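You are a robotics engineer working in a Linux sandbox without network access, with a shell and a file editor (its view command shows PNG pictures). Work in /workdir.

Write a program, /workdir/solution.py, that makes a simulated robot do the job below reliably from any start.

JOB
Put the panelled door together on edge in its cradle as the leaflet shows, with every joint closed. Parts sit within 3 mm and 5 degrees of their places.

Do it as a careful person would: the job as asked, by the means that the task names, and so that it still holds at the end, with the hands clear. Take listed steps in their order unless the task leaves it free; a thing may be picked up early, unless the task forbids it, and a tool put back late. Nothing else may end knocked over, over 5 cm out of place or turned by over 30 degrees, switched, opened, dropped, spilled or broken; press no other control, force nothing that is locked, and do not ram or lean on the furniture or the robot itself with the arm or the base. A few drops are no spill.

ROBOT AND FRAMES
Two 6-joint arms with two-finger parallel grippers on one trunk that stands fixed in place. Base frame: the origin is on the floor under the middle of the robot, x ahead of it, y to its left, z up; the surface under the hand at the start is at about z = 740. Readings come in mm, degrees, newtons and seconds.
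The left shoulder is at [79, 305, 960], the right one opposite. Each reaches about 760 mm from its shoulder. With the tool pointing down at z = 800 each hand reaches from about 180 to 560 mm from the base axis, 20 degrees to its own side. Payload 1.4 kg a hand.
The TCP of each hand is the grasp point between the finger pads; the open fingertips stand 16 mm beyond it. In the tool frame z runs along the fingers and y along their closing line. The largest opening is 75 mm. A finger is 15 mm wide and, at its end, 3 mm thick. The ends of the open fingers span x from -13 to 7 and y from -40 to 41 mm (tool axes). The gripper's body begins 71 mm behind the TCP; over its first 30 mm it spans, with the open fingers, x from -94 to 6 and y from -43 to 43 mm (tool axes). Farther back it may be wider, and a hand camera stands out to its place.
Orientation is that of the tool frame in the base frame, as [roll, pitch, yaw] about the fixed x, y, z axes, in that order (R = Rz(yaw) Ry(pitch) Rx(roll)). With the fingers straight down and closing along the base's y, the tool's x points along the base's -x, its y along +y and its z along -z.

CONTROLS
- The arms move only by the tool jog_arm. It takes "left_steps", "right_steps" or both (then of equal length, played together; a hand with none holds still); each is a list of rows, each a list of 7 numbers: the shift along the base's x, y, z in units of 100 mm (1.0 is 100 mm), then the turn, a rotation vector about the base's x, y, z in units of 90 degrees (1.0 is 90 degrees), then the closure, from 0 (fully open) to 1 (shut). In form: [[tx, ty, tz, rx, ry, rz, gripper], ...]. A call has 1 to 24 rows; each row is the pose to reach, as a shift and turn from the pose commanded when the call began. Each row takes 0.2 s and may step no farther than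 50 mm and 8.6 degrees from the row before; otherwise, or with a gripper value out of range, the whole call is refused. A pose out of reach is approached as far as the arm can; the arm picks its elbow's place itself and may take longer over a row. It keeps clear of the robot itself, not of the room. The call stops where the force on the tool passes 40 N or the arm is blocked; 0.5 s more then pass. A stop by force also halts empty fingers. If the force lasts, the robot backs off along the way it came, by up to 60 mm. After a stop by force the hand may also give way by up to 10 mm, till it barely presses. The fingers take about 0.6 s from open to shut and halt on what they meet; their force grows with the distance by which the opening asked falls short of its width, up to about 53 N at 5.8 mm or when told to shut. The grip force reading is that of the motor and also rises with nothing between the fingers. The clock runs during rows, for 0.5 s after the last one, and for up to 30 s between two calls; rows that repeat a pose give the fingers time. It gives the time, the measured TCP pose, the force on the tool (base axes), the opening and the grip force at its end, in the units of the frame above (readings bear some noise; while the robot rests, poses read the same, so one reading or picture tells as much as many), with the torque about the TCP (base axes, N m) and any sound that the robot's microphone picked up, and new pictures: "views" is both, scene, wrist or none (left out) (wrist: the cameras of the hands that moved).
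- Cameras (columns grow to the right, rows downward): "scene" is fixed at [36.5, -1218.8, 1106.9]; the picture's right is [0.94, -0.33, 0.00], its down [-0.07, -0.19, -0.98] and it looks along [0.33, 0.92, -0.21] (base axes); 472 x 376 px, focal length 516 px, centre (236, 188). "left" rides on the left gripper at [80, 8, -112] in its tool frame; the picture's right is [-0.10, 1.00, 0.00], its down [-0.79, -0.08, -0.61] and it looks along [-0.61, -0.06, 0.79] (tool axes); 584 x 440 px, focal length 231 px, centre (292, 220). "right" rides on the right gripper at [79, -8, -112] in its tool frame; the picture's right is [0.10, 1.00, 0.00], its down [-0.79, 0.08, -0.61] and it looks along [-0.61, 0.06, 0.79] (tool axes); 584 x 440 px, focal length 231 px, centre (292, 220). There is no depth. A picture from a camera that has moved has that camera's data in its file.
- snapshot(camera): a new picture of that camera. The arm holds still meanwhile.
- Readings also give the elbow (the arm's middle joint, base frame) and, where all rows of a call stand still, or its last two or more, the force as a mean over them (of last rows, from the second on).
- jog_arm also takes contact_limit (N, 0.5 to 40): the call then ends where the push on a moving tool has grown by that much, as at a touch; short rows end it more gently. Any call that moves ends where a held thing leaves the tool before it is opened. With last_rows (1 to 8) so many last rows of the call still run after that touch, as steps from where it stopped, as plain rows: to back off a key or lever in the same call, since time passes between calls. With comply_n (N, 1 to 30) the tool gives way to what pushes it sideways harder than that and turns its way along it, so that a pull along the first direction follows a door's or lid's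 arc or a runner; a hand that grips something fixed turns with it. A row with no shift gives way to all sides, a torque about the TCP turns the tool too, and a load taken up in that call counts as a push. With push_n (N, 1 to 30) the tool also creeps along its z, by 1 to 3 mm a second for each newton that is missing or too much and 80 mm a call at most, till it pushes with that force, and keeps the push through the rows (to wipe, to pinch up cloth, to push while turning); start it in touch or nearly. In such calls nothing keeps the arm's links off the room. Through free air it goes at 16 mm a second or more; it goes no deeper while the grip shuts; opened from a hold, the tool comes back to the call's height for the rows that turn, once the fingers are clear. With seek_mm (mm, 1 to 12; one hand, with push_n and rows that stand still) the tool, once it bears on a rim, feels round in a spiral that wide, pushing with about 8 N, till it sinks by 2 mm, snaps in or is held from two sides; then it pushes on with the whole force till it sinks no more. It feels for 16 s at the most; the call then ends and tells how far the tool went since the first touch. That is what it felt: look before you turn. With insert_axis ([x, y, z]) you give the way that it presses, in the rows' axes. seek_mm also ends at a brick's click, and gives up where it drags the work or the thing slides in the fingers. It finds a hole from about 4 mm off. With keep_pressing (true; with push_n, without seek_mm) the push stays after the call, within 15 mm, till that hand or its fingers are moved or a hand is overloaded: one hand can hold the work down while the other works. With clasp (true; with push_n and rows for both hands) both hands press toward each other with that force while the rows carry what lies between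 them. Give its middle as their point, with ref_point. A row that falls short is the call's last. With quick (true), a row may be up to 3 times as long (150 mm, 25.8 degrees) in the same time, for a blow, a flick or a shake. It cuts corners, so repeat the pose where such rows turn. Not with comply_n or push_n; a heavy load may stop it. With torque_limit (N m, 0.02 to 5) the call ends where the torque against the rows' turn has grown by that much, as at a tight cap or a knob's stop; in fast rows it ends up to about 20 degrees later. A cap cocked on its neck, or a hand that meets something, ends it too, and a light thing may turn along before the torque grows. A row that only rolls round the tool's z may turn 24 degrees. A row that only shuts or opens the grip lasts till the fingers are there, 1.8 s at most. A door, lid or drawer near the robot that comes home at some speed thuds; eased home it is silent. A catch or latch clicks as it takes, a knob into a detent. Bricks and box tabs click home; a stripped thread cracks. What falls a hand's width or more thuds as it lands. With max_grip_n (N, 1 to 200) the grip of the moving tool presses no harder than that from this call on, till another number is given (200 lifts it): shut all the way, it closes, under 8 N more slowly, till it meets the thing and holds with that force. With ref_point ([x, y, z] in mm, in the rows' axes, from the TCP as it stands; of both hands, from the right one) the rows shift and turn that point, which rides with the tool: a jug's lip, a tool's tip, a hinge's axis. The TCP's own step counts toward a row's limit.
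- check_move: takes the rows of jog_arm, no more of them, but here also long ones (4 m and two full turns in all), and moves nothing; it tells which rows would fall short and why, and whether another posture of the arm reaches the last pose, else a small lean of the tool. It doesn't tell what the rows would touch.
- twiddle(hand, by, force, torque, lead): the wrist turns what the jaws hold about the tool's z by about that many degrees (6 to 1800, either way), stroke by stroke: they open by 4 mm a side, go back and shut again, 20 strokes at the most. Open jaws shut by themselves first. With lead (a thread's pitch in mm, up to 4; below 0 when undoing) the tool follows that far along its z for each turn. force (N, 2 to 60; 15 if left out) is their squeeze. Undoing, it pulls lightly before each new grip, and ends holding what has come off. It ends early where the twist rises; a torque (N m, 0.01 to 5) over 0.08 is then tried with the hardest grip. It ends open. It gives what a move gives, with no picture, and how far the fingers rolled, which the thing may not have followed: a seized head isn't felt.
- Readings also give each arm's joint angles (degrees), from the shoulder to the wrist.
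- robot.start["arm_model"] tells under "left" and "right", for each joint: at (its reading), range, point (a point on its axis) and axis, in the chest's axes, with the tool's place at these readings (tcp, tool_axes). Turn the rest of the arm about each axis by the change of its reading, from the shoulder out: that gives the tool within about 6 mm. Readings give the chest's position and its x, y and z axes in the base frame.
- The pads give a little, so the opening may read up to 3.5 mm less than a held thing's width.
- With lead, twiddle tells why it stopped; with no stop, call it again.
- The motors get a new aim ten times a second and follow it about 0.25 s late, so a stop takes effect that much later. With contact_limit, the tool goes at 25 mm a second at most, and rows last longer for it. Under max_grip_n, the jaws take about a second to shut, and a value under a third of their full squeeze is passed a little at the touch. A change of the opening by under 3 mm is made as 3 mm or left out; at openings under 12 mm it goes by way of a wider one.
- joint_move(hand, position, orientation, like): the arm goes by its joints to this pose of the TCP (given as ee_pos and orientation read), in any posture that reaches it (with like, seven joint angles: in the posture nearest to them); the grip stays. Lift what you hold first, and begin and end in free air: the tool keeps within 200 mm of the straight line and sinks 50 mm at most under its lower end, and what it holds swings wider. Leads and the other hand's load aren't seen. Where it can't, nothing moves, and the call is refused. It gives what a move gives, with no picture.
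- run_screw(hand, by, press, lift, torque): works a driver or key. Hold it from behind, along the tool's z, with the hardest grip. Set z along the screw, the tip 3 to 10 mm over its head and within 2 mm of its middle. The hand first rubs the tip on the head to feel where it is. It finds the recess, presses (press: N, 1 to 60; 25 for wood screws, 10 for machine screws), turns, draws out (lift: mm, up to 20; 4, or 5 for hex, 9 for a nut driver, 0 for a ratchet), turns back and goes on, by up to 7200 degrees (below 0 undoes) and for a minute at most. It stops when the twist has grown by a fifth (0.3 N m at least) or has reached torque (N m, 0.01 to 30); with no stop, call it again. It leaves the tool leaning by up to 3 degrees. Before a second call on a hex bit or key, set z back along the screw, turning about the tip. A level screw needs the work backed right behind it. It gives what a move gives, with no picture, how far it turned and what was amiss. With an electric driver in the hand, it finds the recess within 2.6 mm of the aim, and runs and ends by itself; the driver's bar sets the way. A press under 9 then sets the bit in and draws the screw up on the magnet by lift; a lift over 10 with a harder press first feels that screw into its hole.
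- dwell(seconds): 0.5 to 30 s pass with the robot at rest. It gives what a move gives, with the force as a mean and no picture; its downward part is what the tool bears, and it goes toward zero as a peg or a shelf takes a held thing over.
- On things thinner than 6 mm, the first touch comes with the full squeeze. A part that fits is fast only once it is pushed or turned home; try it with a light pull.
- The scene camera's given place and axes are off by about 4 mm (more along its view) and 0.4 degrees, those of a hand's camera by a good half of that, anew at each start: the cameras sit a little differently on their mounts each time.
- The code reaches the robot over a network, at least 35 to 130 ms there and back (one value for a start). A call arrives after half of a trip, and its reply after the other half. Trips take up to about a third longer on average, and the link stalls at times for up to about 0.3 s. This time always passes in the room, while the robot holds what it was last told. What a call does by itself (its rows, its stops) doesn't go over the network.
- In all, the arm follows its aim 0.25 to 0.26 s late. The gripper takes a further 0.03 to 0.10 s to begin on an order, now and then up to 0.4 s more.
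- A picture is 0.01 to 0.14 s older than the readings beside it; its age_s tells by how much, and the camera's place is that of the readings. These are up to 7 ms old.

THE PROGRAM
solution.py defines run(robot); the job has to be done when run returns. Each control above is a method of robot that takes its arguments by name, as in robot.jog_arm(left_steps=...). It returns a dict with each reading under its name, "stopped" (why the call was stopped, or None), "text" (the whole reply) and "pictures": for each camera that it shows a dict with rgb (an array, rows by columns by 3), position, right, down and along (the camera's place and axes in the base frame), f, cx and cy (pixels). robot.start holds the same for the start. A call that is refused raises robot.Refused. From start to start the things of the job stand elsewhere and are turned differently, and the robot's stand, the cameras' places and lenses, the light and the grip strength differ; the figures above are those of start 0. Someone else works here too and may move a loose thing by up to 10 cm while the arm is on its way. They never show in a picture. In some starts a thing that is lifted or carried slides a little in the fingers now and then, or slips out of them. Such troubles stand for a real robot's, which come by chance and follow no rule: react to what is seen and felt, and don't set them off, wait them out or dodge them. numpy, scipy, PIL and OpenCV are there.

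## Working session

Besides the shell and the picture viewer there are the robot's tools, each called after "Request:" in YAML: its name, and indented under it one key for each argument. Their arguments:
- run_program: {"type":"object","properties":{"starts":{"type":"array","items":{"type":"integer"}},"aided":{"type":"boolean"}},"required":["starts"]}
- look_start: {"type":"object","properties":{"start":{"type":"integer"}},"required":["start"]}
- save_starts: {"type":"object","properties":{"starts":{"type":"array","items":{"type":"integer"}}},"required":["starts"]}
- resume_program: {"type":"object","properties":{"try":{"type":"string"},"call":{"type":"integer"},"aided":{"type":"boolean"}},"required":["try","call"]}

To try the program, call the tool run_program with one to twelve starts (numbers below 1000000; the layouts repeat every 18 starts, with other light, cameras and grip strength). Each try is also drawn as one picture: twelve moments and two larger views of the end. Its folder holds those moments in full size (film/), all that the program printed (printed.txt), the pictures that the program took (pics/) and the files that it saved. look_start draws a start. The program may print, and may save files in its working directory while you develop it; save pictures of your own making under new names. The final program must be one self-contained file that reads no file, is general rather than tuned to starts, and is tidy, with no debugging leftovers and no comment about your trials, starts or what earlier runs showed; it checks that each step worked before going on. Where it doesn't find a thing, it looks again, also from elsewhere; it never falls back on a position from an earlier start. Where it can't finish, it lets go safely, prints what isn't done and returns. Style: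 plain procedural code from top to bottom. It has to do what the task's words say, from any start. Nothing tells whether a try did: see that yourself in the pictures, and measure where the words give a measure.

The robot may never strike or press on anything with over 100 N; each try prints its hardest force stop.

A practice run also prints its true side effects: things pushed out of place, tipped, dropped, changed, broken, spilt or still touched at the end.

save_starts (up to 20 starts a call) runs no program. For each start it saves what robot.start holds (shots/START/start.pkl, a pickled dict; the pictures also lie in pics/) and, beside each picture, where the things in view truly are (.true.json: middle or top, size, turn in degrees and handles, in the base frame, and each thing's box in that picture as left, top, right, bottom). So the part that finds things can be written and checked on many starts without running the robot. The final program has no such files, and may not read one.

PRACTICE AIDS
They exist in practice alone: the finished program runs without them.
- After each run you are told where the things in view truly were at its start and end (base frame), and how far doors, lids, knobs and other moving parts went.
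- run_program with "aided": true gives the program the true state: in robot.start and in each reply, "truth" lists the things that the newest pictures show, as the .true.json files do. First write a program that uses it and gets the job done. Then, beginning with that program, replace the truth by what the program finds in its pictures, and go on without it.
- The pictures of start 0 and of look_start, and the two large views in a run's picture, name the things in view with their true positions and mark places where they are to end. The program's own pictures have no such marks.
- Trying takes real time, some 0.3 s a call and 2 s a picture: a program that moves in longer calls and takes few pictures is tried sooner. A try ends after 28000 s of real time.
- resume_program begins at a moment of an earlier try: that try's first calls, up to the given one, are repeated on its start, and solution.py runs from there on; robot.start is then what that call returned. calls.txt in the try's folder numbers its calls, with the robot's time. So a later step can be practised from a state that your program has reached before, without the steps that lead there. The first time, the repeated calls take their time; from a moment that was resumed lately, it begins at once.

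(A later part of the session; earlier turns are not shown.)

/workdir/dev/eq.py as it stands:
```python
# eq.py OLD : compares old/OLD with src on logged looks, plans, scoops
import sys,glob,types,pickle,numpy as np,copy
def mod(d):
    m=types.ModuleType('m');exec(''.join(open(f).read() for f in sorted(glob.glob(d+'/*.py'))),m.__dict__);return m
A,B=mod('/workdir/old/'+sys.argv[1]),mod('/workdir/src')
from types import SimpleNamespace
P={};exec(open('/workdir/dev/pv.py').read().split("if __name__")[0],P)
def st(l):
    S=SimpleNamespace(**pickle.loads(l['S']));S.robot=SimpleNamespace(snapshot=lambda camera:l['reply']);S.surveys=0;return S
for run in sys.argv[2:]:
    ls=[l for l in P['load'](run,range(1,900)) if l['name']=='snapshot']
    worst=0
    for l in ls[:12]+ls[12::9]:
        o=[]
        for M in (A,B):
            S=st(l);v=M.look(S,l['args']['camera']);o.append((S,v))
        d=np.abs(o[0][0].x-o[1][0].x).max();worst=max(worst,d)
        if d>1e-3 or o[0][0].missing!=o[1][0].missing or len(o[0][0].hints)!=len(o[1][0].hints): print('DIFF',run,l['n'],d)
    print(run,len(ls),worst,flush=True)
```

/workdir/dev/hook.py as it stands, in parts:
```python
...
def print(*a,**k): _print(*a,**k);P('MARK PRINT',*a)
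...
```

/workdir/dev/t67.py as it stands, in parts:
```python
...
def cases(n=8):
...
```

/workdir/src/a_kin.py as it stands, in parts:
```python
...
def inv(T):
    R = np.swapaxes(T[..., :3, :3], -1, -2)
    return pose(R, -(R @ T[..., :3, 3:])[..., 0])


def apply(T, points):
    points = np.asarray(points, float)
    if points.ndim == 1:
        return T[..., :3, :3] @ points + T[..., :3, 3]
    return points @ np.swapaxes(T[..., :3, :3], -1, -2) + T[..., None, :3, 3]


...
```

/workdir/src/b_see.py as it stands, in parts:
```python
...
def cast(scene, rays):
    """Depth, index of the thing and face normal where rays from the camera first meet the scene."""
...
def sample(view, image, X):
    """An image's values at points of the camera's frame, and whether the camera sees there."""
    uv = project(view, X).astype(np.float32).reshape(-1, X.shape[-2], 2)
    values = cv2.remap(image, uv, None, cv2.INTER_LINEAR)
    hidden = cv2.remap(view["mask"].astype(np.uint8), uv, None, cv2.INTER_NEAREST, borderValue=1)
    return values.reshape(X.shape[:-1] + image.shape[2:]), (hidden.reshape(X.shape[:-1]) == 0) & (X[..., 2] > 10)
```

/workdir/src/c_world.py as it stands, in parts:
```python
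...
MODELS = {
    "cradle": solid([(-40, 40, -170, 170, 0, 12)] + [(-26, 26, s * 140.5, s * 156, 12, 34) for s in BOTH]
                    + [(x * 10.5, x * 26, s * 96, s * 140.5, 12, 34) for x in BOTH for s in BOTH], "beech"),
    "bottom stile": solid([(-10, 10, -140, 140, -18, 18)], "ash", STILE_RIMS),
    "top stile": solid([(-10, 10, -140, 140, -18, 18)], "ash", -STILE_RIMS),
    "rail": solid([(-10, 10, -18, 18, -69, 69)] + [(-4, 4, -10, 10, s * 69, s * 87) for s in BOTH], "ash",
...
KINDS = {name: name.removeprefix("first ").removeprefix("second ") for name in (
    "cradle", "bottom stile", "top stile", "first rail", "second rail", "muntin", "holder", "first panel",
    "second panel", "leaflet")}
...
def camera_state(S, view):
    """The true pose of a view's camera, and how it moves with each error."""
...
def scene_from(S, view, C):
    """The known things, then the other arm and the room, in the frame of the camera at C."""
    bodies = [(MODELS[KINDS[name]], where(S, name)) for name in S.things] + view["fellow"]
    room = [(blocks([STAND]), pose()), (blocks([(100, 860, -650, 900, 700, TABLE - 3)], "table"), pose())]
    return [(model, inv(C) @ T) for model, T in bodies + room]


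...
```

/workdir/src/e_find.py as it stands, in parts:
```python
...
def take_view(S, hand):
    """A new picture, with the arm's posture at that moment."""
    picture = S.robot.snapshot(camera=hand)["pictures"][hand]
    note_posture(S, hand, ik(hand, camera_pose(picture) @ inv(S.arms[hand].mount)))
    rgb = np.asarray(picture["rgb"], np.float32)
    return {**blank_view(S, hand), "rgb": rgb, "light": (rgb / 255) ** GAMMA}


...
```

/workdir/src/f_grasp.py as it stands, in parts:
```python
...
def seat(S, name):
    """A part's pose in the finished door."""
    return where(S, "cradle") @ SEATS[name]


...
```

Request:
run_program:
  starts: [180,181,182,183,184,185,186,187,188,189,190,191]

```text
start 180: the program ran to its end; ended at 751 s after 622 calls; force stops 0; side effects: none; picture: runs/052_start180/film.png
truly, at the start (base frame, mm): ash stile middle [597.0, 9.0, 758.0], turned -73.0 degrees; ash stile middle [494.0, 339.0, 758.0], turned 25.0 degrees; ash rail middle [347.0, -213.0, 750.0], turned -106.0 degrees; ash rail middle [339.0, -420.0, 750.0], turned -97.0 degrees; ash muntin middle [338.0, -339.0, 750.0], turned -79.0 degrees; walnut panel middle [544.0, -334.0, 823.0], turned -123.0 degrees; walnut panel middle [588.0, -363.0, 823.0], turned -123.0 degrees; model drawer middle [326.0, 595.0, 760.0], turned -87.0 degrees; model drawer middle [439.0, 595.0, 760.0], turned -90.0 degrees; panel holder middle [566.0, -348.0, 752.0], turned -123.0 degrees; striped model door middle [331.0, 725.0, 793.0], turned -90.0 degrees; model drawer middle [552.0, 595.0, 760.0], turned -93.0 degrees; striped model door middle [369.0, 725.0, 793.0], turned -90.0 degrees; narrow model backboard middle [411.0, 725.0, 793.0], turned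 -90.0 degrees; narrow model backboard middle [449.0, 725.0, 793.0], turned -90.0 degrees; back holder middle [430.0, 725.0, 753.0], turned -90.0 degrees
truly, at the end (base frame, mm): ash stile middle [470.0, -30.0, 770.0], turned -90.0 degrees; ash stile middle [470.0, -30.0, 944.0], turned -90.0 degrees; ash rail middle [470.0, 92.0, 857.0], turned -90.0 degrees; ash rail middle [470.0, -152.0, 857.0], turned 90.0 degrees; ash muntin middle [470.0, -30.0, 857.0], turned -90.0 degrees; walnut panel middle [470.0, 29.0, 856.0], turned -90.0 degrees; walnut panel middle [470.0, -91.0, 856.0], turned -90.0 degrees; model drawer middle [326.0, 595.0, 760.0], turned -87.0 degrees; model drawer middle [439.0, 595.0, 760.0], turned -90.0 degrees; narrow model backboard middle [411.0, 725.0, 793.0], turned -90.0 degrees; narrow model backboard middle [449.0, 725.0, 793.0], turned -90.0 degrees; back holder middle [430.0, 725.0, 753.0], turned -90.0 degrees; wide model backboard middle [487.0, 725.0, 793.0], turned -90.0 degrees; model drawer middle [552.0, 595.0, 760.0], turned -93.0 degrees; wide model backboard middle [525.0, 725.0, 793.0], turned -90.0 degrees; panel holder middle [565.0, -347.0, 752.0], turned -124.0 degrees
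The door is together.

start 181: the program ran to its end; ended at 1257 s after 1488 calls; force stops 0; side effects: none; picture: runs/052_start181/film.png
truly, at the start (base frame, mm): ash stile middle [258.0, 57.0, 758.0], turned -84.0 degrees; ash stile middle [418.0, 417.0, 758.0], turned 17.0 degrees; ash rail middle [294.0, -136.0, 750.0], turned -90.0 degrees; ash rail middle [334.0, -365.0, 750.0], turned -79.0 degrees; ash muntin middle [263.0, -231.0, 750.0], turned -115.0 degrees; walnut panel middle [447.0, -241.0, 823.0], turned -67.0 degrees; walnut panel middle [495.0, -221.0, 823.0], turned -67.0 degrees; panel holder middle [471.0, -231.0, 752.0], turned -67.0 degrees; leaflet middle [600.0, 85.0, 873.0], turned -86.0 degrees
truly, at the end (base frame, mm): ash stile middle [370.0, 70.0, 770.0], turned -90.0 degrees; ash stile middle [370.0, 69.0, 944.0], turned -90.0 degrees; ash rail middle [370.0, 192.0, 857.0], turned -90.0 degrees; ash rail middle [370.0, -53.0, 857.0], turned 90.0 degrees; ash muntin middle [370.0, 70.0, 857.0], turned -90.0 degrees; walnut panel middle [370.0, 130.0, 856.0], turned 90.0 degrees; walnut panel middle [370.0, 10.0, 856.0], turned 90.0 degrees; model drawer middle [452.0, 695.0, 760.0], turned -93.0 degrees; panel holder middle [470.0, -231.0, 752.0], turned -67.0 degrees; wide model backboard middle [425.0, 825.0, 793.0], turned -90.0 degrees
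Trying again: the muntin has slipped out of the right hand.
The door is together.

start 182: the program ran to its end; ended at 1453 s after 1445 calls; force stops 0; side effects: none; picture: runs/052_start182/film.png
truly, at the start (base frame, mm): ash stile middle [341.0, 245.0, 758.0], turned -127.0 degrees; ash stile middle [406.0, 425.0, 758.0], turned 3.0 degrees; ash rail middle [366.0, -121.0, 750.0], turned -99.0 degrees; ash rail middle [354.0, -349.0, 750.0], turned -91.0 degrees; ash muntin middle [393.0, -265.0, 750.0], turned -85.0 degrees; walnut panel middle [539.0, -269.0, 823.0], turned -107.0 degrees; walnut panel middle [589.0, -284.0, 823.0], turned -107.0 degrees; panel holder middle [564.0, -277.0, 752.0], turned -107.0 degrees
truly, at the end (base frame, mm): ash stile middle [470.0, 70.0, 770.0], turned 90.0 degrees; ash stile middle [470.0, 70.0, 944.0], turned -90.0 degrees; ash rail middle [470.0, 192.0, 857.0], turned -90.0 degrees; ash rail middle [470.0, -52.0, 857.0], turned 90.0 degrees; ash muntin middle [470.0, 70.0, 857.0], turned 90.0 degrees; walnut panel middle [470.0, 131.0, 856.0], turned -90.0 degrees; walnut panel middle [470.0, 10.0, 856.0], turned -90.0 degrees; model drawer middle [326.0, 695.0, 760.0], turned -87.0 degrees; model drawer middle [439.0, 695.0, 760.0], turned -90.0 degrees; striped model door middle [369.0, 825.0, 793.0], turned -90.0 degrees; narrow model backboard middle [411.0, 825.0, 793.0], turned -90.0 degrees
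The door is together.

start 183: the program ran to its end; ended at 1187 s after 1118 calls; force stops 0; side effects: none; picture: runs/052_start183/film.png
truly, at the start (base frame, mm): ash stile middle [549.0, 30.0, 758.0], turned -91.0 degrees; ash stile middle [560.0, 311.0, 758.0], turned -13.0 degrees; ash rail middle [432.0, -258.0, 750.0], turned -105.0 degrees; ash rail middle [431.0, -454.0, 750.0], turned -72.0 degrees; ash muntin middle [433.0, -369.0, 750.0], turned -92.0 degrees; walnut panel middle [633.0, -328.0, 823.0], turned -122.0 degrees; walnut panel middle [677.0, -356.0, 823.0], turned -122.0 degrees; model drawer middle [326.0, 595.0, 760.0], turned -87.0 degrees; model drawer middle [439.0, 595.0, 760.0], turned -90.0 degrees; striped model door middle [331.0, 725.0, 793.0], turned -90.0 degrees; model drawer middle [552.0, 595.0, 760.0], turned -93.0 degrees; striped model door middle [369.0, 725.0, 793.0], turned -90.0 degrees; narrow model backboard middle [411.0, 725.0, 793.0], turned -90.0 degrees; narrow model backboard middle [449.0, 725.0, 793.0], turned -90.0 degrees; back holder middle [430.0, 725.0, 753.0], turned -90.0 degrees; wide model backboard middle [487.0, 725.0, 793.0], turned -90.0 degrees
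truly, at the end (base frame, mm): ash stile middle [470.0, -30.0, 770.0], turned -90.0 degrees; ash stile middle [470.0, -30.0, 944.0], turned -90.0 degrees; ash rail middle [470.0, 92.0, 857.0], turned -90.0 degrees; ash rail middle [470.0, -152.0, 857.0], turned 90.0 degrees; ash muntin middle [470.0, -30.0, 857.0], turned -90.0 degrees; walnut panel middle [470.0, 30.0, 856.0], turned 90.0 degrees; walnut panel middle [469.0, -91.0, 856.0], turned -90.0 degrees; model drawer middle [326.0, 595.0, 760.0], turned -87.0 degrees; striped model door middle [331.0, 725.0, 793.0], turned -90.0 degrees; model drawer middle [439.0, 595.0, 760.0], turned -90.0 degrees; striped model door middle [369.0, 725.0, 793.0], turned -90.0 degrees; narrow model backboard middle [411.0, 725.0, 793.0], turned -90.0 degrees; narrow model backboard middle [449.0, 725.0, 793.0], turned -90.0 degrees; back holder middle [430.0, 725.0, 753.0], turned -90.0 degrees; wide model backboard middle [487.0, 725.0, 793.0], turned -90.0 degrees; model drawer middle [552.0, 595.0, 760.0], turned -93.0 degrees
Trying again: the right hand can't reach there.
The door is together.

start 184: the program ran to its end; ended at 883 s after 741 calls; force stops 0; side effects: none; picture: runs/052_start184/film.png
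truly, at the start (base frame, mm): ash stile middle [388.0, 395.0, 758.0], turned -7.0 degrees; ash stile middle [391.0, 483.0, 758.0], turned 8.0 degrees; ash rail middle [302.0, -63.0, 750.0], turned -94.0 degrees; ash rail middle [348.0, -222.0, 750.0], turned -75.0 degrees; ash muntin middle [360.0, -124.0, 750.0], turned -93.0 degrees; walnut panel middle [516.0, -107.0, 823.0], turned -118.0 degrees; walnut panel middle [561.0, -132.0, 823.0], turned -118.0 degrees
truly, at the end (base frame, mm): ash stile middle [420.0, 170.0, 770.0], turned -90.0 degrees; ash stile middle [420.0, 170.0, 944.0], turned 90.0 degrees; ash rail middle [420.0, 48.0, 857.0], turned 90.0 degrees; ash rail middle [420.0, 292.0, 857.0], turned -90.0 degrees; ash muntin middle [420.0, 170.0, 857.0], turned 90.0 degrees; walnut panel middle [419.0, 229.0, 856.0], turned -90.0 degrees; walnut panel middle [420.0, 110.0, 856.0], turned -90.0 degrees; model drawer middle [276.0, 795.0, 760.0], turned -87.0 degrees; model drawer middle [389.0, 795.0, 760.0], turned -90.0 degrees
The door is together.

start 185: the program ran to its end; ended at 773 s after 665 calls; force stops 0; side effects: none; picture: runs/052_start185/film.png
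truly, at the start (base frame, mm): ash stile middle [615.0, 158.0, 758.0], turned 104.0 degrees; ash stile middle [523.0, 385.0, 758.0], turned -5.0 degrees; ash rail middle [355.0, -47.0, 750.0], turned -85.0 degrees; ash rail middle [494.0, -253.0, 750.0], turned -69.0 degrees; ash muntin middle [384.0, -168.0, 750.0], turned -90.0 degrees; walnut panel middle [556.0, -97.0, 823.0], turned -98.0 degrees; walnut panel middle [607.0, -104.0, 823.0], turned -98.0 degrees; panel holder middle [581.0, -101.0, 752.0], turned -98.0 degrees
truly, at the end (base frame, mm): ash stile middle [470.0, 170.0, 770.0], turned 90.0 degrees; ash stile middle [470.0, 170.0, 944.0], turned -90.0 degrees; ash rail middle [470.0, 48.0, 857.0], turned 90.0 degrees; ash rail middle [470.0, 292.0, 857.0], turned -90.0 degrees; ash muntin middle [470.0, 170.0, 857.0], turned -90.0 degrees; walnut panel middle [470.0, 229.0, 856.0], turned -90.0 degrees; walnut panel middle [470.0, 109.0, 856.0], turned -90.0 degrees
The door is together.

start 186: the program ran to its end; ended at 829 s after 718 calls; force stops 0; side effects: none; picture: runs/052_start186/film.png
truly, at the start (base frame, mm): ash stile middle [596.0, 226.0, 758.0], turned 116.0 degrees; ash stile middle [488.0, 479.0, 758.0], turned -11.0 degrees; ash rail middle [337.0, -86.0, 750.0], turned -96.0 degrees; ash rail middle [415.0, -301.0, 750.0], turned -62.0 degrees; ash muntin middle [402.0, -163.0, 750.0], turned -101.0 degrees; walnut panel middle [558.0, -101.0, 823.0], turned -94.0 degrees; walnut panel middle [610.0, -105.0, 823.0], turned -94.0 degrees; model drawer middle [326.0, 745.0, 760.0], turned -87.0 degrees; panel holder middle [584.0, -103.0, 752.0], turned -94.0 degrees; model drawer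 middle [439.0, 745.0, 760.0], turned -90.0 degrees
truly, at the end (base frame, mm): ash stile middle [470.0, 120.0, 770.0], turned 90.0 degrees; ash stile middle [470.0, 120.0, 944.0], turned -90.0 degrees; ash rail middle [470.0, -2.0, 857.0], turned 90.0 degrees; ash rail middle [470.0, 242.0, 857.0], turned -90.0 degrees; ash muntin middle [470.0, 120.0, 857.0], turned 90.0 degrees; walnut panel middle [470.0, 181.0, 856.0], turned -90.0 degrees; walnut panel middle [470.0, 61.0, 856.0], turned -90.0 degrees; model drawer middle [326.0, 745.0, 760.0], turned -87.0 degrees; model drawer middle [439.0, 745.0, 760.0], turned -90.0 degrees
The door is together.

start 187: the program ran to its end; ended at 1187 s after 1044 calls; force stops 0; side effects: none; picture: runs/052_start187/film.png
truly, at the start (base frame, mm): ash stile middle [457.0, 434.0, 758.0], turned -175.0 degrees; ash stile middle [495.0, 536.0, 758.0], turned -12.0 degrees; ash rail middle [455.0, -59.0, 750.0], turned -75.0 degrees; ash rail middle [485.0, -270.0, 750.0], turned -117.0 degrees; ash muntin middle [440.0, -170.0, 750.0], turned -87.0 degrees; walnut panel middle [614.0, -130.0, 823.0], turned -63.0 degrees; walnut panel middle [661.0, -107.0, 823.0], turned -63.0 degrees
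truly, at the end (base frame, mm): ash stile middle [520.0, 170.0, 770.0], turned 90.0 degrees; ash stile middle [520.0, 170.0, 944.0], turned -90.0 degrees; ash rail middle [520.0, 292.0, 857.0], turned -90.0 degrees; ash rail middle [520.0, 48.0, 857.0], turned 90.0 degrees; ash muntin middle [520.0, 170.0, 857.0], turned -90.0 degrees; walnut panel middle [520.0, 230.0, 856.0], turned -90.0 degrees; walnut panel middle [520.0, 109.0, 856.0], turned -90.0 degrees
Trying again: the second rail has slipped out of the right hand.
Trying again: something is in the way of the left hand.
The door is together.

start 188: the program ran to its end; ended at 1014 s after 899 calls; force stops 0; side effects: none; picture: runs/052_start188/film.png
truly, at the start (base frame, mm): ash stile middle [388.0, 136.0, 758.0], turned 104.0 degrees; ash stile middle [541.0, 555.0, 758.0], turned 0.0 degrees; ash rail middle [503.0, -47.0, 750.0], turned -94.0 degrees; ash rail middle [437.0, -207.0, 750.0], turned -78.0 degrees; ash muntin middle [405.0, -114.0, 750.0], turned -93.0 degrees; walnut panel middle [593.0, -164.0, 823.0], turned -116.0 degrees; walnut panel middle [640.0, -187.0, 823.0], turned -116.0 degrees; panel holder middle [616.0, -176.0, 752.0], turned -116.0 degrees
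truly, at the end (base frame, mm): ash stile middle [520.0, 170.0, 944.0], turned -90.0 degrees; model drawer middle [376.0, 795.0, 760.0], turned -87.0 degrees
The door is together.

start 189: the program ran to its end; ended at 1461 s after 1707 calls; force stops 0; side effects: none; picture: runs/052_start189/film.png
truly, at the start (base frame, mm): ash stile middle [432.0, 204.0, 758.0], turned 169.0 degrees; ash stile middle [373.0, 329.0, 758.0], turned -7.0 degrees; ash rail middle [327.0, -223.0, 750.0], turned -105.0 degrees; ash rail middle [317.0, -402.0, 750.0], turned -98.0 degrees; ash muntin middle [349.0, -307.0, 750.0], turned -89.0 degrees; walnut panel middle [513.0, -285.0, 823.0], turned -94.0 degrees; walnut panel middle [565.0, -288.0, 823.0], turned -94.0 degrees; panel holder middle [539.0, -287.0, 752.0], turned -94.0 degrees
truly, at the end (base frame, mm): ash stile middle [420.0, -30.0, 770.0], turned 90.0 degrees; ash stile middle [420.0, -30.0, 944.0], turned -90.0 degrees; ash rail middle [420.0, 92.0, 857.0], turned -90.0 degrees; ash rail middle [420.0, -152.0, 857.0], turned 90.0 degrees; ash muntin middle [420.0, -30.0, 857.0], turned 90.0 degrees; walnut panel middle [420.0, 29.0, 856.0], turned -90.0 degrees; walnut panel middle [420.0, -91.0, 856.0], turned -90.0 degrees; model drawer middle [276.0, 595.0, 760.0], turned -87.0 degrees; striped model door middle [281.0, 725.0, 793.0], turned -90.0 degrees; striped model door middle [319.0, 725.0, 793.0], turned -90.0 degrees; narrow model backboard middle [361.0, 725.0, 793.0], turned -90.0 degrees; back holder middle [380.0, 725.0, 753.0], turned -90.0 degrees; panel holder middle [541.0, -285.0, 752.0], turned -93.0 degrees
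Trying again: the first rail has slipped out of the right hand.
Trying again: the right hand can't reach there.
Trying again: the right hand can't reach there.
The door is together.

start 190: the program ran to its end; ended at 1430 s after 1588 calls; force stops 0; side effects: none; picture: runs/052_start190/film.png
truly, at the start (base frame, mm): ash stile middle [332.0, 76.0, 758.0], turned 92.0 degrees; ash stile middle [414.0, 348.0, 758.0], turned 9.0 degrees; ash rail middle [426.0, -193.0, 750.0], turned -125.0 degrees; ash rail middle [444.0, -406.0, 750.0], turned -74.0 degrees; ash muntin middle [365.0, -300.0, 750.0], turned -88.0 degrees; walnut panel middle [560.0, -246.0, 823.0], turned -84.0 degrees; walnut panel middle [611.0, -241.0, 823.0], turned -84.0 degrees
truly, at the end (base frame, mm): ash stile middle [470.0, 20.0, 770.0], turned 90.0 degrees; ash stile middle [470.0, 20.0, 944.0], turned -90.0 degrees; ash rail middle [469.0, 142.0, 857.0], turned -90.0 degrees; ash muntin middle [470.0, 20.0, 857.0], turned -90.0 degrees; walnut panel middle [470.0, 80.0, 856.0], turned -90.0 degrees; model drawer middle [552.0, 646.0, 760.0], turned -93.0 degrees
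Trying again: the left hand can't reach there.
The door is together.

start 191: the program ran to its end; ended at 3208 s after 2600 calls; force stops 0; side effects: none; picture: runs/052_start191/film.png
truly, at the start (base frame, mm): ash stile middle [391.0, 85.0, 758.0], turned -122.0 degrees; ash stile middle [497.0, 291.0, 758.0], turned -6.0 degrees; ash rail middle [404.0, -217.0, 750.0], turned -122.0 degrees; ash rail middle [473.0, -474.0, 750.0], turned -83.0 degrees; ash muntin middle [436.0, -362.0, 750.0], turned -72.0 degrees; walnut panel middle [606.0, -362.0, 823.0], turned -84.0 degrees; walnut panel middle [658.0, -357.0, 823.0], turned -84.0 degrees; model drawer middle [376.0, 595.0, 760.0], turned -87.0 degrees; model drawer middle [489.0, 595.0, 760.0], turned -90.0 degrees; striped model door middle [381.0, 725.0, 793.0], turned -90.0 degrees; striped model door middle [419.0, 725.0, 793.0], turned -90.0 degrees; narrow model backboard middle [461.0, 725.0, 793.0], turned -90.0 degrees; panel holder middle [632.0, -360.0, 752.0], turned -84.0 degrees; model drawer middle [602.0, 595.0, 760.0], turned -93.0 degrees; narrow model backboard middle [499.0, 725.0, 793.0], turned -90.0 degrees; back holder middle [480.0, 725.0, 753.0], turned -90.0 degrees
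truly, at the end (base frame, mm): ash stile middle [520.0, -30.0, 770.0], turned -90.0 degrees; ash stile middle [520.0, -29.0, 944.0], turned -90.0 degrees; ash rail middle [520.0, 93.0, 857.0], turned -90.0 degrees; ash rail middle [520.0, -151.0, 857.0], turned 90.0 degrees; ash muntin middle [520.0, -29.0, 857.0], turned -90.0 degrees; walnut panel middle [520.0, 31.0, 856.0], turned 90.0 degrees; walnut panel middle [520.0, -89.0, 856.0], turned 90.0 degrees; panel holder middle [628.0, -354.0, 752.0], turned -67.0 degrees; leaflet middle [696.0, 26.0, 873.0], turned -83.0 degrees
Trying again: I can't find the bottom stile.
Trying again: I can't find the bottom stile.
Trying again: I can't find the bottom stile.
Trying again: I can't find the bottom stile.
EXC _Timeout()
```

```bash
cd /workdir && python3 dev/stats.py '052*' | cut -c1-200; grep -E "MARK|TRACE" runs/052_start191/out.txt | cut -c1-170 | head -70
```

```text
052_start180 L0  OK 750s bs:w fr:Ps/w sr:hPs/w mm:Ps/w fp:Pc/Pc/ sp:P/ ts:Pc/w
052_start181 L1  OK 1256s bs:w fr:Ps/w sr:hPs/w| mm:Ps/w fp:PccPPcccPc/ sp:PcPcPcPcc/ ts:Pccc/w
052_start182 L2  OK 1452s bs:ww fr:Ps/w sr:hPs/w mm:hPs/w fp:PcPcPPcPPXPc/hPcPccPc/ sp:PcPPc/Pc/ ts:Pc/w
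052_start183 L3  OK 1186s bs:w fr:Ps/w sr:hPs/w mm:Ps/w fp:PcPcPcPPPX|hPc/ sp:PcPcPc/ ts:Pc/w
052_start184 L4  OK 882s bs:w fr:hP/w sr:hPs/w mm:Ps/w fp:hhPPc/ sp:Pc/ ts:Pc/w
052_start185 L5  OK 773s bs:w fr:hP/w sr:Ps/w mm:P/w fp:hPc/ sp:PPc/ ts:PPP/www
052_start186 L6  OK 828s bs:w fr:hPs/w sr:hPPs/w mm:hPs/w fp:hPc/ sp:Pc/ ts:Pc/w
052_start187 L7  OK 1187s bs:w fr:hP/w sr:|hPs/w mm:Ps/w| fp:hPPc/ sp:hPPc/ ts:PP/w
052_start188 L8  OK 1014s bs:w fr:hP/w sr:hPs/w mm:Ps/w fp:hhPc/ sp:PPcPcPc/ ts:PcPcPccccPc/w
052_start189 L9  OK 1461s bs:w fr:|PsPs/w sr:hPs/w mm:hPs/w fp:PcPPcPPcPXPcPPPcPcPcXPcPP/ sp:P|PPPPPPXPPP|PPc/ ts:PccccPccccP/w
052_start190 L10 OK 1429s bs:w fr:hPPPPXP/w sr:hPs/w mm:Ps/w fp:PcPc/|hPccccPcPcc/ sp:Pc/ ts:Pc/ww
052_start191 L11 ? 3208s bs:w fr:Ps/w sr:hPs/w mm:Ps/w fp:P/ sp:PcPcPc/ ts:PPccccPPccccPccccPcc/w||||
[27] MARK sorted t=55.3 cpu=8 real=43 checks=16
[38] MARK fetched bottom stile t=76.0 cpu=13 real=63 checks=22
[82] MARK checked 1 0.0/0.0 t=148.0 cpu=26 real=144 checks=54
[85] MARK sorted t=159.6 cpu=26 real=146 checks=57
[95] MARK fetched first rail t=175.9 cpu=28 real=157 checks=62
[117] MARK checked 2 -0.6/-0.6 t=222.0 cpu=37 real=213 checks=74
[120] MARK sorted t=234.0 cpu=37 real=216 checks=77
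[130] MARK fetched second rail t=249.1 cpu=39 real=226 checks=82
[145] MARK handed t=283.5 cpu=42 real=254 checks=91
[167] MARK checked 3 -0.1/-0.1 t=334.4 cpu=51 real=308 checks=103
[171] MARK sorted t=352.2 cpu=51 real=313 checks=107
[181] MARK fetched muntin t=368.5 cpu=55 real=329 checks=112
[204] MARK checked 4 -0.5/-0.5 t=422.6 cpu=65 real=389 checks=125
[207] MARK sorted t=435.6 cpu=65 real=392 checks=128
[255] MARK turn first panel 16.530522646714832
[255] MARK sorted t=531.5 cpu=87 real=474 checks=152
[275] MARK freed True [ 622.96 -359.07  739.97] [-23.44   1.65 114.91]
[276] MARK fetched first panel t=596.1 cpu=107 real=530 checks=167
[304] MARK checked 5 -0.7/-0.7 t=643.4 cpu=112 real=565 checks=180
[306] MARK sorted t=653.7 cpu=112 real=568 checks=182
[327] MARK freed True [ 620.81 -356.92  739.91] [ 25.03  -1.42 113.28]
[328] MARK fetched second panel t=702.5 cpu=114 real=593 checks=198
[420] MARK checked 6 -0.5/-0.5 t=813.8 cpu=119 real=682 checks=266
[424] MARK sorted t=828.3 cpu=119 real=686 checks=270
[435] MARK fetched top stile t=847.1 cpu=122 real=697 checks=276
[842] MARK checked 6 0.4/0.6 t=1332.0 cpu=190 real=1241 checks=634
[902] MARK tracked bottom stile False [513. -30. 540.] [-0. -0.  1.] 
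[957] MARK tracked bottom stile False [513. -30. 540.] [-0. -0.  1.] 
[1013] MARK PRINT Trying again: I can't find the bottom stile.
[1013] TRACE survey:1296 < find_missing:1314 < sort_sticks:1350 < fetch:2056 < run:2495
[1081] MARK tracked bottom stile False [513. -30. 540.] [-0. -0.  1.] 
[1131] MARK tracked bottom stile False [513. -30. 540.] [-0. -0.  1.] 
[1188] MARK PRINT Trying again: I can't find the bottom stile.
[1188] TRACE survey:1296 < find_missing:1314 < sort_sticks:1350 < fetch:2056 < run:2495
[1251] MARK tracked bottom stile False [513. -30. 540.] [-0. -0.  1.] 
[1302] MARK tracked bottom stile False [513. -30. 540.] [-0. -0.  1.] 
[1359] MARK PRINT Trying again: I can't find the bottom stile.
[1359] TRACE survey:1296 < find_missing:1314 < sort_sticks:1350 < fetch:2056 < run:2495
[1418] MARK tracked bottom stile False [513. -30. 540.] [-0. -0.  1.] 
[1467] MARK tracked bottom stile False [513. -30. 540.] [-0. -0.  1.] 
[1524] MARK PRINT Trying again: I can't find the bottom stile.
[1524] TRACE survey:1296 < find_missing:1314 < sort_sticks:1350 < fetch:2056 < run:2495
[1558] MARK PRINT EXC _Timeout()
[1558] MARK end t=3208.0 cpu=717 real=2400 checks=1042
```

View /workdir/runs/052_start191/film.png

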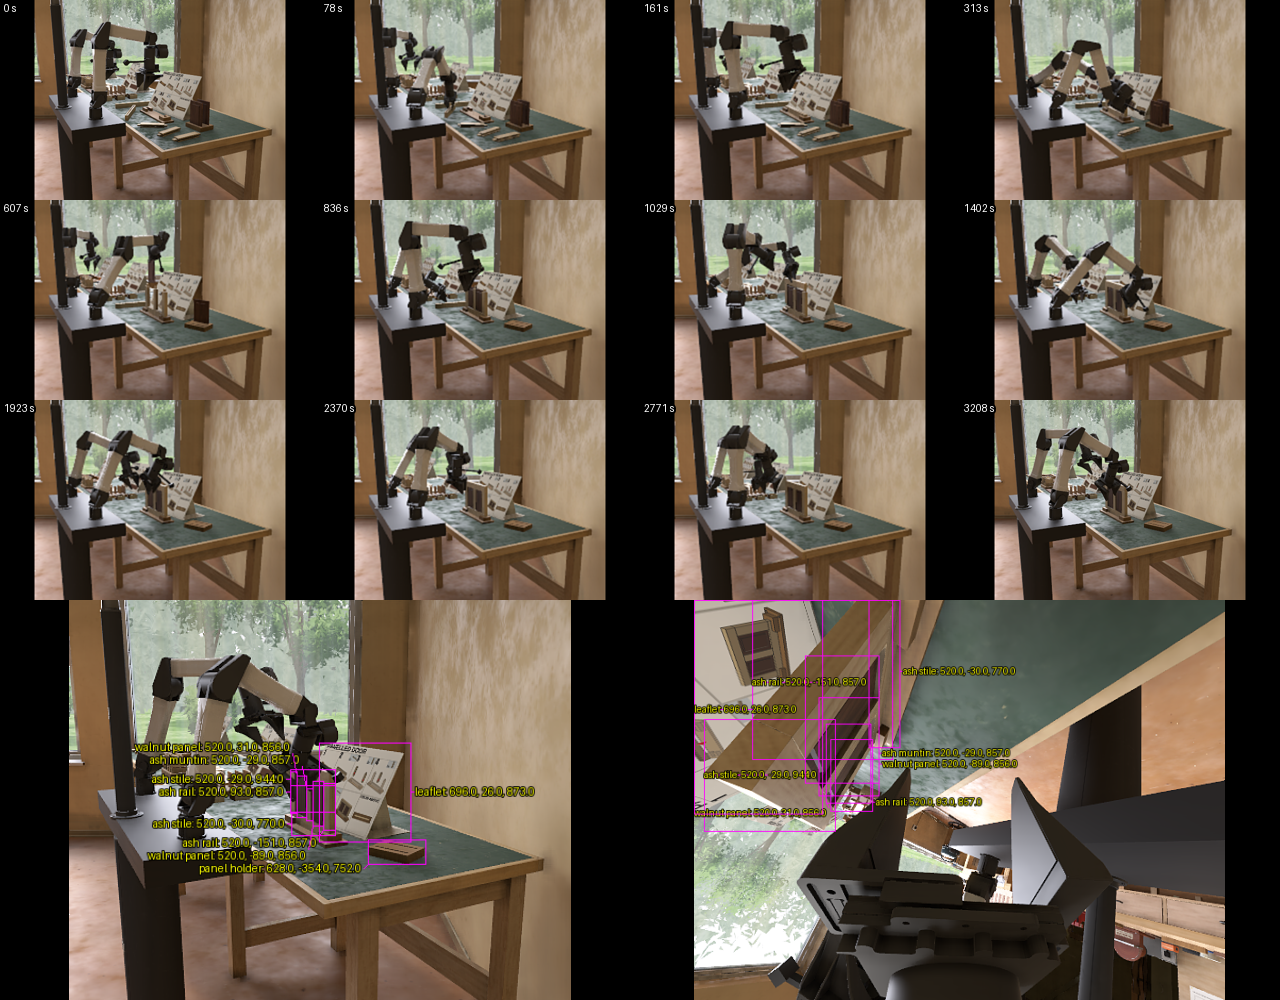

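```bash
cd /workdir && awk -F'[][]' '$2>=815 && $2<=846' runs/052_start191/out.txt | cut -c1-190; python3 dev/pv.py 052_start191 $(awk -F'[][]' '$2>=826 && $2<=842 && /look/ {printf "%s,", $2}' runs/052_start191/out.txt | sed 's/,$//') 3 0.8
```

```text
[821] creep to -16,0: [-1,0>6,-2|-3,1] [-0,0>2,-2|-3,1] [-0,0>1,-2|-3,1] [-0,0>-0,-2|-3,1] [-1,0>-2,-2|-3,1] [-1,0>-4,-2|-2,1] [-1,0>-10,-2|-2,1] [-1,0>-11,-2|-2,1] [-1,0>-12,-2|-2,1] [-2,0>
[822] creep to -0,10: [0,0>-8,2|-9,-13]
[824] creep to -0,0: [1,-0>-3,1|-16,-18] [0,-0>-0,0|-18,-19]
[824] coaxed
[825] look left cradle:22/0.79 topile:58/0.47 firail:41/0.75 holder:52/0.74 
[826] look right topile:136/0.44 firail:60/0.34 muntin:42/0.61 secail:59/0.49 holder:30/0.67 
[826]    watch d=-0.5 0.1 0.4 t=0.0 -0.3 -0.2 F=-8 2 3 w=19.7 m -0.0,-0.0,0.4 | -1.6,0.9,0.4 tips -0.1,0.2 -1.7,0.5 0.7,-0.8
[826] TRIAL top stile True
[827] press [ 0.  0. -4.] d=1.2 0.6 -0.0 t=0.2 0.0 0.2 F=-3 1 2 w=19.7
[828] press [ -0.  -0. -12.] d=0.9 0.7 -0.5 t=0.1 -0.4 0.2 F=5 -1 13 w=19.7
[829] press [ 0.  0. -2.] d=0.9 0.5 0.2 t=0.1 -0.1 0.1 F=-8 2 -1 w=19.7
[830] look left cradle:20/0.81 topile:59/0.51 firail:42/0.76 holder:52/0.78 
[831] look right topile:135/0.45 firail:60/0.32 muntin:42/0.62 secail:67/0.41 holder:30/0.62 
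[831]    watch d=0.4 -0.1 0.5 t=0.1 -0.3 0.1 F=-8 2 -1 w=19.7 m -0.1,-0.3,0.7 | 0.0,0.2,0.3 tips 0.2,0.2 -1.1,0.5 0.6,-0.3
[836] look right cradle:55/0.46 topile:144/0.38 firail:77/0.37 muntin:88/0.43 secail:108/0.46 holder:32/0.54 LOST bottom stile
[838] look right cradle:240/0.54 topile:111/0.41 firail:73/0.35 muntin:73/0.63 secail:83/0.38 holder:64/0.59 LOST bottom stile
[840] look right cradle:151/0.59 topile:116/0.41 firail:73/0.51 muntin:82/0.42 secail:72/0.49 holder:60/0.55 LOST bottom stile
[842] look right cradle:136/0.56 topile:129/0.44 firail:69/0.44 muntin:73/0.42 secail:78/0.48 holder:79/0.67 LOST bottom stile
[842] MARK checked 6 0.4/0.6 t=1332.0 cpu=190 real=1241 checks=634
```

View /workdir/dev/s.png

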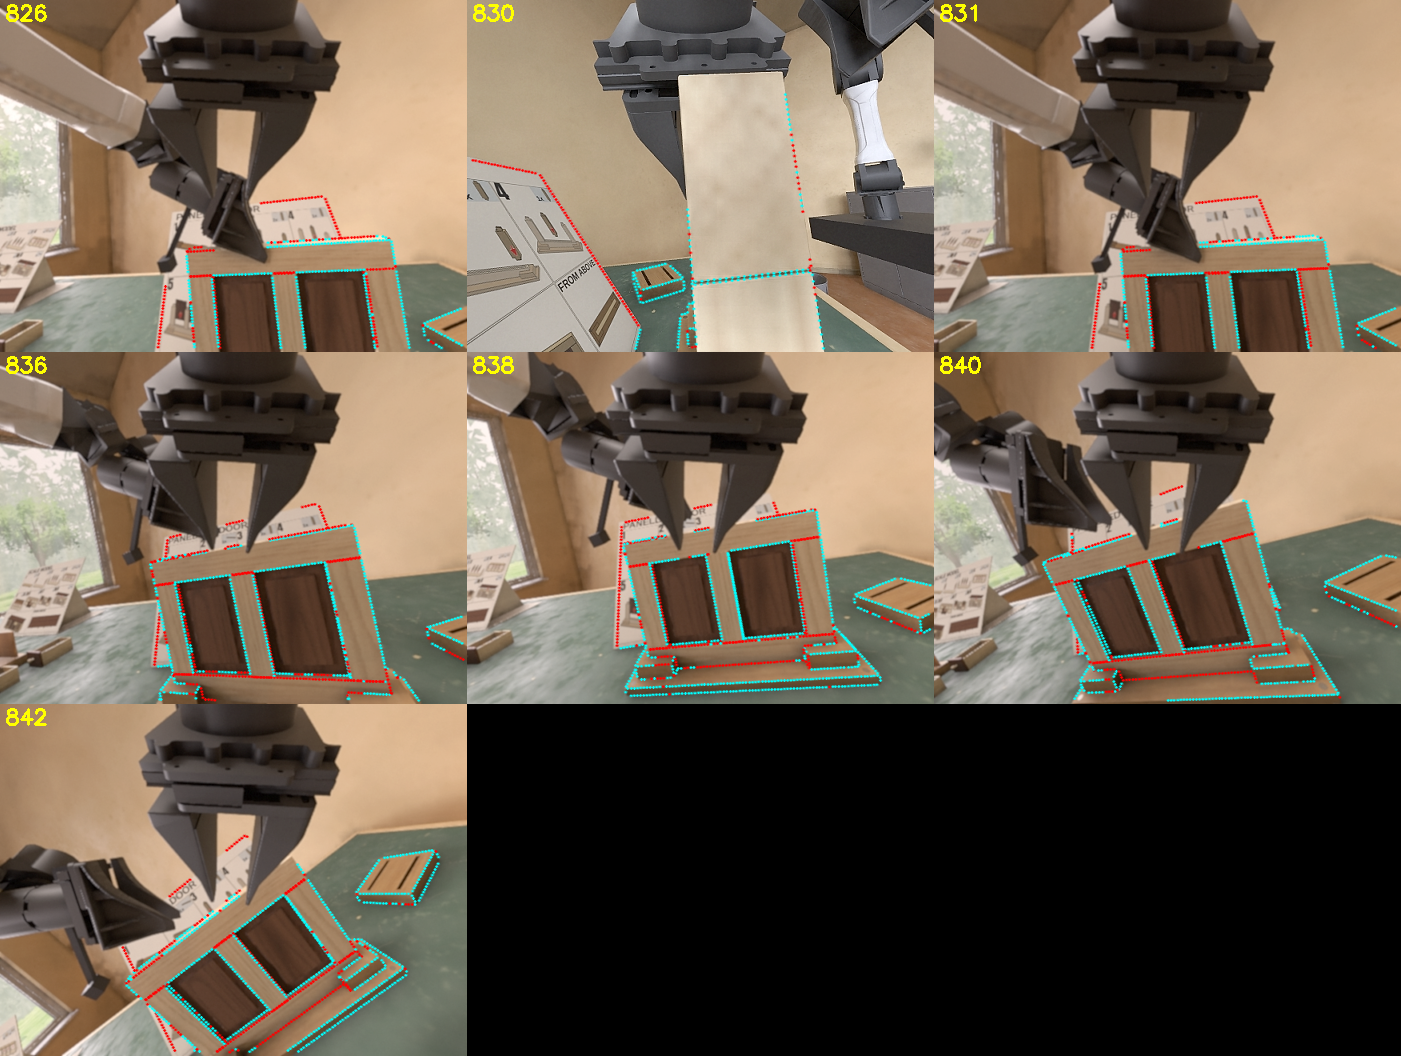

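```bash
cd /workdir && sed -n '/^def stuff_maps/,/^def footprints/p' src/e_find.py; sed -n '1,75p' src/c_world.py | cut -c1-125; sed -n '/^def ends/,/^def poke/p' src/g_work.py
```

```text
def stuff_maps(S, view):
    """How much each pixel looks like wood and like paper, judged against the green table top."""
    rgb = cv2.GaussianBlur(view["rgb"], (0, 0), 0.6)
    redness = (rgb[..., 0] - rgb[..., 1]) / (rgb.sum(-1) + 30)
    X = apply(inv(camera_state(S, view)[0]), GRID[40:-40:3, 35:-40:3])
    values, seen = sample(view, np.dstack([redness, rgb]), X)
    values = values[seen] if seen.sum() > 30 else np.dstack([redness, rgb]).reshape(-1, 4)
    red, _, _, blue = np.median(values[values[:, 0] <= np.percentile(values[:, 0], 55)], 0)
    glare = np.clip((rgb[..., :2].min(-1) - 240) / 8, 0, 1)
    wood = np.clip((redness - red) / max(-red, 0.03) / 0.35 - 1.6, glare, 1)
    bright = np.clip(rgb[..., 2] / blue / 0.25 - 5, 0, 1)
    white = np.clip((rgb[..., 2] / (rgb[..., 0] + 1) - 0.66) / 0.08, 0, 1)
    paper = cv2.morphologyEx(bright * white * wood, cv2.MORPH_CLOSE, np.ones((9, 9), np.uint8))
    return {"wood": wood.astype(np.float32), "paper": paper.astype(np.float32)}


def footprints(S, view, stuff, height):


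# ---------------------------------------------------------------- the things, and what is known of them and the arms

TABLE = 740.0
STAND = (-150, 155, -460, 460, 600, 865)
BOTH = (1, -1)
STILE_RIMS = np.array([((x * half, s * y0, 18), (x * half, s * y1, 18)) for x in BOTH for s in BOTH
                       for half, y0, y1 in ((4.2, 0, 8.5), (3.3, 8.5, 112), (4.2, 112, 132))]
                      + [((-4.2, s * 132, 18), (4.2, s * 132, 18)) for s in BOTH])
PANEL_RIMS = [rim for x in BOTH for s in BOTH for rim in (((x * 3, s * 50, -73.7), (x * 3, s * 50, 73.7)),
                                                          ((x * 1.7, -50, s * 75), (x * 1.7, 50, s * 75)))]
MODELS = {
    "cradle": solid([(-40, 40, -170, 170, 0, 12)] + [(-26, 26, s * 140.5, s * 156, 12, 34) for s in BOTH]
                    + [(x * 10.5, x * 26, s * 96, s * 140.5, 12, 34) for x in BOTH for s in BOTH], "beech"),
    "bottom stile": solid([(-10, 10, -140, 140, -18, 18)], "ash", STILE_RIMS),
    "top stile": solid([(-10, 10, -140, 140, -18, 18)], "ash", -STILE_RIMS),
    "rail": solid([(-10, 10, -18, 18, -69, 69)] + [(-4, 4, -10, 10, s * 69, s * 87) for s in BOTH], "ash",
                  [((x * 3.3, -18, -69), (x * 3.3, -18, 69)) for x in BOTH], 85),
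    "muntin": solid([(-10, 10, -16, 16, -69, 69)] + [(-4, 4, -8.5, 8.5, s * 69, s * 87) for s in BOTH], "ash",
                    [((x * 3.3, s * 16, -69), (x * 3.3, s * 16, 69)) for x in BOTH for s in BOTH], 85),
    "panel": solid([(-3, 3, -50, 50, -73.7, 73.7), (-1.7, 1.7, -50, 50, -75, 75), (-5.5, 5.5, -35, 35, -58, 58)],
                   "walnut", PANEL_RIMS, edged=False),
    "holder": solid([(-48, 48, -65, 65, 0, 25)], "beech"),
    "leaflet": solid([(0, 1, -210, 210, 0, 305)], "paper"),
}
KINDS = {name: name.removeprefix("first ").removeprefix("second ") for name in (
    "cradle", "bottom stile", "top stile", "first rail", "second rail", "muntin", "holder", "first panel",
    "second panel", "leaflet")}
STILES = ("bottom stile", "top stile")
RAILS = ("first rail", "second rail")
STICKS = RAILS + ("muntin",)
PANELS = ("first panel", "second panel")
SLOTS = {panel: pose(None, (x, 0, 83)) for panel, x in zip(PANELS, (-26, 26))}
GRIP_WIDTH = {"bottom stile": 20, "top stile": 20, "rail": 36, "muntin": 32, "panel": 11}

# Each arm's errors: joint offsets, backlash, scatter from move to move, bending per N m, its foot, its camera.
OFFSET, PLAY, WOBBLE, BENDING, FOOT, MOUNT = (slice(6 * k, 6 * k + 6) for k in range(6))
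ARM_MEAN = np.r_[np.zeros(6), -0.15, -0.04, 0, 0, -0.1, -0.1, np.zeros(6), 0, 0.02, 0, 0.3, 0.2, 0, np.zeros(12)]
ARM_SIGMA = np.r_[[1.8] * 6, [0.08] * 6, 0.06, 0.07, 0.07, 0.1, 0.1, 0.1, 0, 0.05, 0.05, 0.25, 0.25, 0,
                  3, 3, 3, 1.0, 1.0, 0, 2, 2, 3, 0.25, 0.25, 0.25]
ARM_AT = {"left": np.arange(36), "right": np.arange(36, 72)}
THING_AT = {name: np.arange(6) + 72 + 6 * k for k, name in enumerate(KINDS)}
STATES = 72 + 6 * len(KINDS)
STIFFNESS = np.radians([80.0, 80.0, 80.0, 10.0, 10.0, 10.0])
FRICTION = np.array([0.35, 1.0, 0.95, 0.8, 0.7, 0.75])


def new_state(robot):
    """All that is known of the arms and the things. The filter's estimate is x, and its covariance P."""
    S = SimpleNamespace(robot=robot, things={}, arms={}, x=np.zeros(STATES), P=np.zeros((STATES, STATES)),
                        missing=set(KINDS), unsure=set(), fallen=set(), in_holder=set(PANELS), done=[],
                        hints=[], failures=[], looks=0, surveys=0, lenience=0.0,
                        holder_turn=0.0, left_end=400.0, front=900.0)
    for hand in HANDS:
        at = ARM_AT[hand]
        S.x[at], S.P[at, at] = ARM_MEAN, ARM_SIGMA ** 2
        q, picture = ik(hand, read_pose(robot.start, hand)), robot.start["pictures"][hand]
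        lens = {"f": picture["f"], "centre": np.array([picture["cx"], picture["cy"]]) - 0.5,
                "shape": np.shape(picture["rgb"])}
        S.arms[hand] = SimpleNamespace(q=q, aim=q, side=np.zeros(6), lash=np.zeros(6), sag=np.zeros(6), adrift=False,
                                       friction=FRICTION.copy(), closure=0.0, width=robot.start[hand + "_width"],
                                       holds=None, mount=inv(fk(hand, q)) @ camera_pose(picture), lens=lens)
    return S


def fork(S):
    """A copy of the state to try something on."""
    return SimpleNamespace(**{**vars(S), "things": dict(S.things), "x": S.x.copy(), "P": S.P.copy()})


def note_posture(S, hand, q):
    """Takes in new joint readings: the scatter is unknown again, and the backlash has followed the motion."""
    arm, at = S.arms[hand], ARM_AT[hand][WOBBLE]
    if np.abs(q - arm.q).max() > 0.25:
def ends(S, name):
    """How far the two ends of a part's lower edge are from their places."""
    half = min(MODELS[KINDS[name]]["high"][0, 1], 122) * (name not in STICKS)
    return np.array([offset(S, name, foot_of(name) + s * half * EY) for s in BOTH])


def mouths(S, name):
    """How far the two ends of a part's lower edge are from the openings under them, which sway with the frame."""
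    if name not in UNDER:
        return ends(S, name)
    return ends(S, name) - [offset(S, stick, 75 * EZ) * (1, 1, 0) for stick in UNDER[name]]


def poke(S, name, bias, swing):
```

```bash
cd /workdir && cat > dev/t83.py <<'EOF'
# colour evidence for bars in the door, on the logged check views
import re,sys
sys.argv=[sys.argv[0],'src_051']+sys.argv[1:]
exec(open('/workdir/dev/eq.py').read().split('for run in')[0])
M=B;out=[]
def face_colours(S, view, name):
    C, (depth, half, tall) = M.camera_state(S, view)[0], M.MODELS[M.KINDS[name]]["high"][0]
    T = M.inv(C) @ M.seat(S, name)
    face = np.meshgrid(depth * np.sign(M.inv(T)[0, 3]), np.linspace(-0.7, 0.7, 7) * half, np.linspace(-0.85,0.85,19)*tall)
    X = M.apply(T, np.stack(face, -1).reshape(-1, 3))
    colours, seen = M.sample(view, view["rgb"], X)
    return colours[seen & (M.cast(M.scene_from(S, view, C), X / X[:, 2:])[0] > X[:, 2] - 6)] + 1
for f in sorted(sum((glob.glob(f'/workdir/runs/{p}/out.txt') for p in sys.argv[3:]),[])):
    run=f.split('/')[-2];cases={}
    for l in open(f):
        m=re.match(r'\[(\d+)\] look',l)
        if m: last=int(m[1]),l
        if 'MARK checked' in l: cases[last[0]]=last[1]
    for l in P['load'](run,cases):
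        if 'after' not in l: continue
        S=st(l);v=M.take_view(S,l['args']['camera']);done=list(S.done)
        S=SimpleNamespace(**pickle.loads(l['after']))
        q=dict((a,(int(n),float(q))) for a,n,q in re.findall(r'(\w+):(\d+)/([\d.]+)',cases[l['n']]))
        out.append((run,l['n'],done,{n:face_colours(S,v,n) for n in M.STICKS+M.STILES},q,cases[l['n']]))
pickle.dump(out,open(sys.argv[2],'wb'));print(len(out))
EOF
(timeout 500 python3 dev/t83.py /tmp/c1.pkl '052*' '049*' > /tmp/a.txt 2>&1 &) ; timeout 500 python3 dev/t83.py /tmp/c2.pkl '050*' '051*' > /tmp/b.txt 2>&1; sleep 6; cat /tmp/a.txt /tmp/b.txt
```

```text
169
167
```

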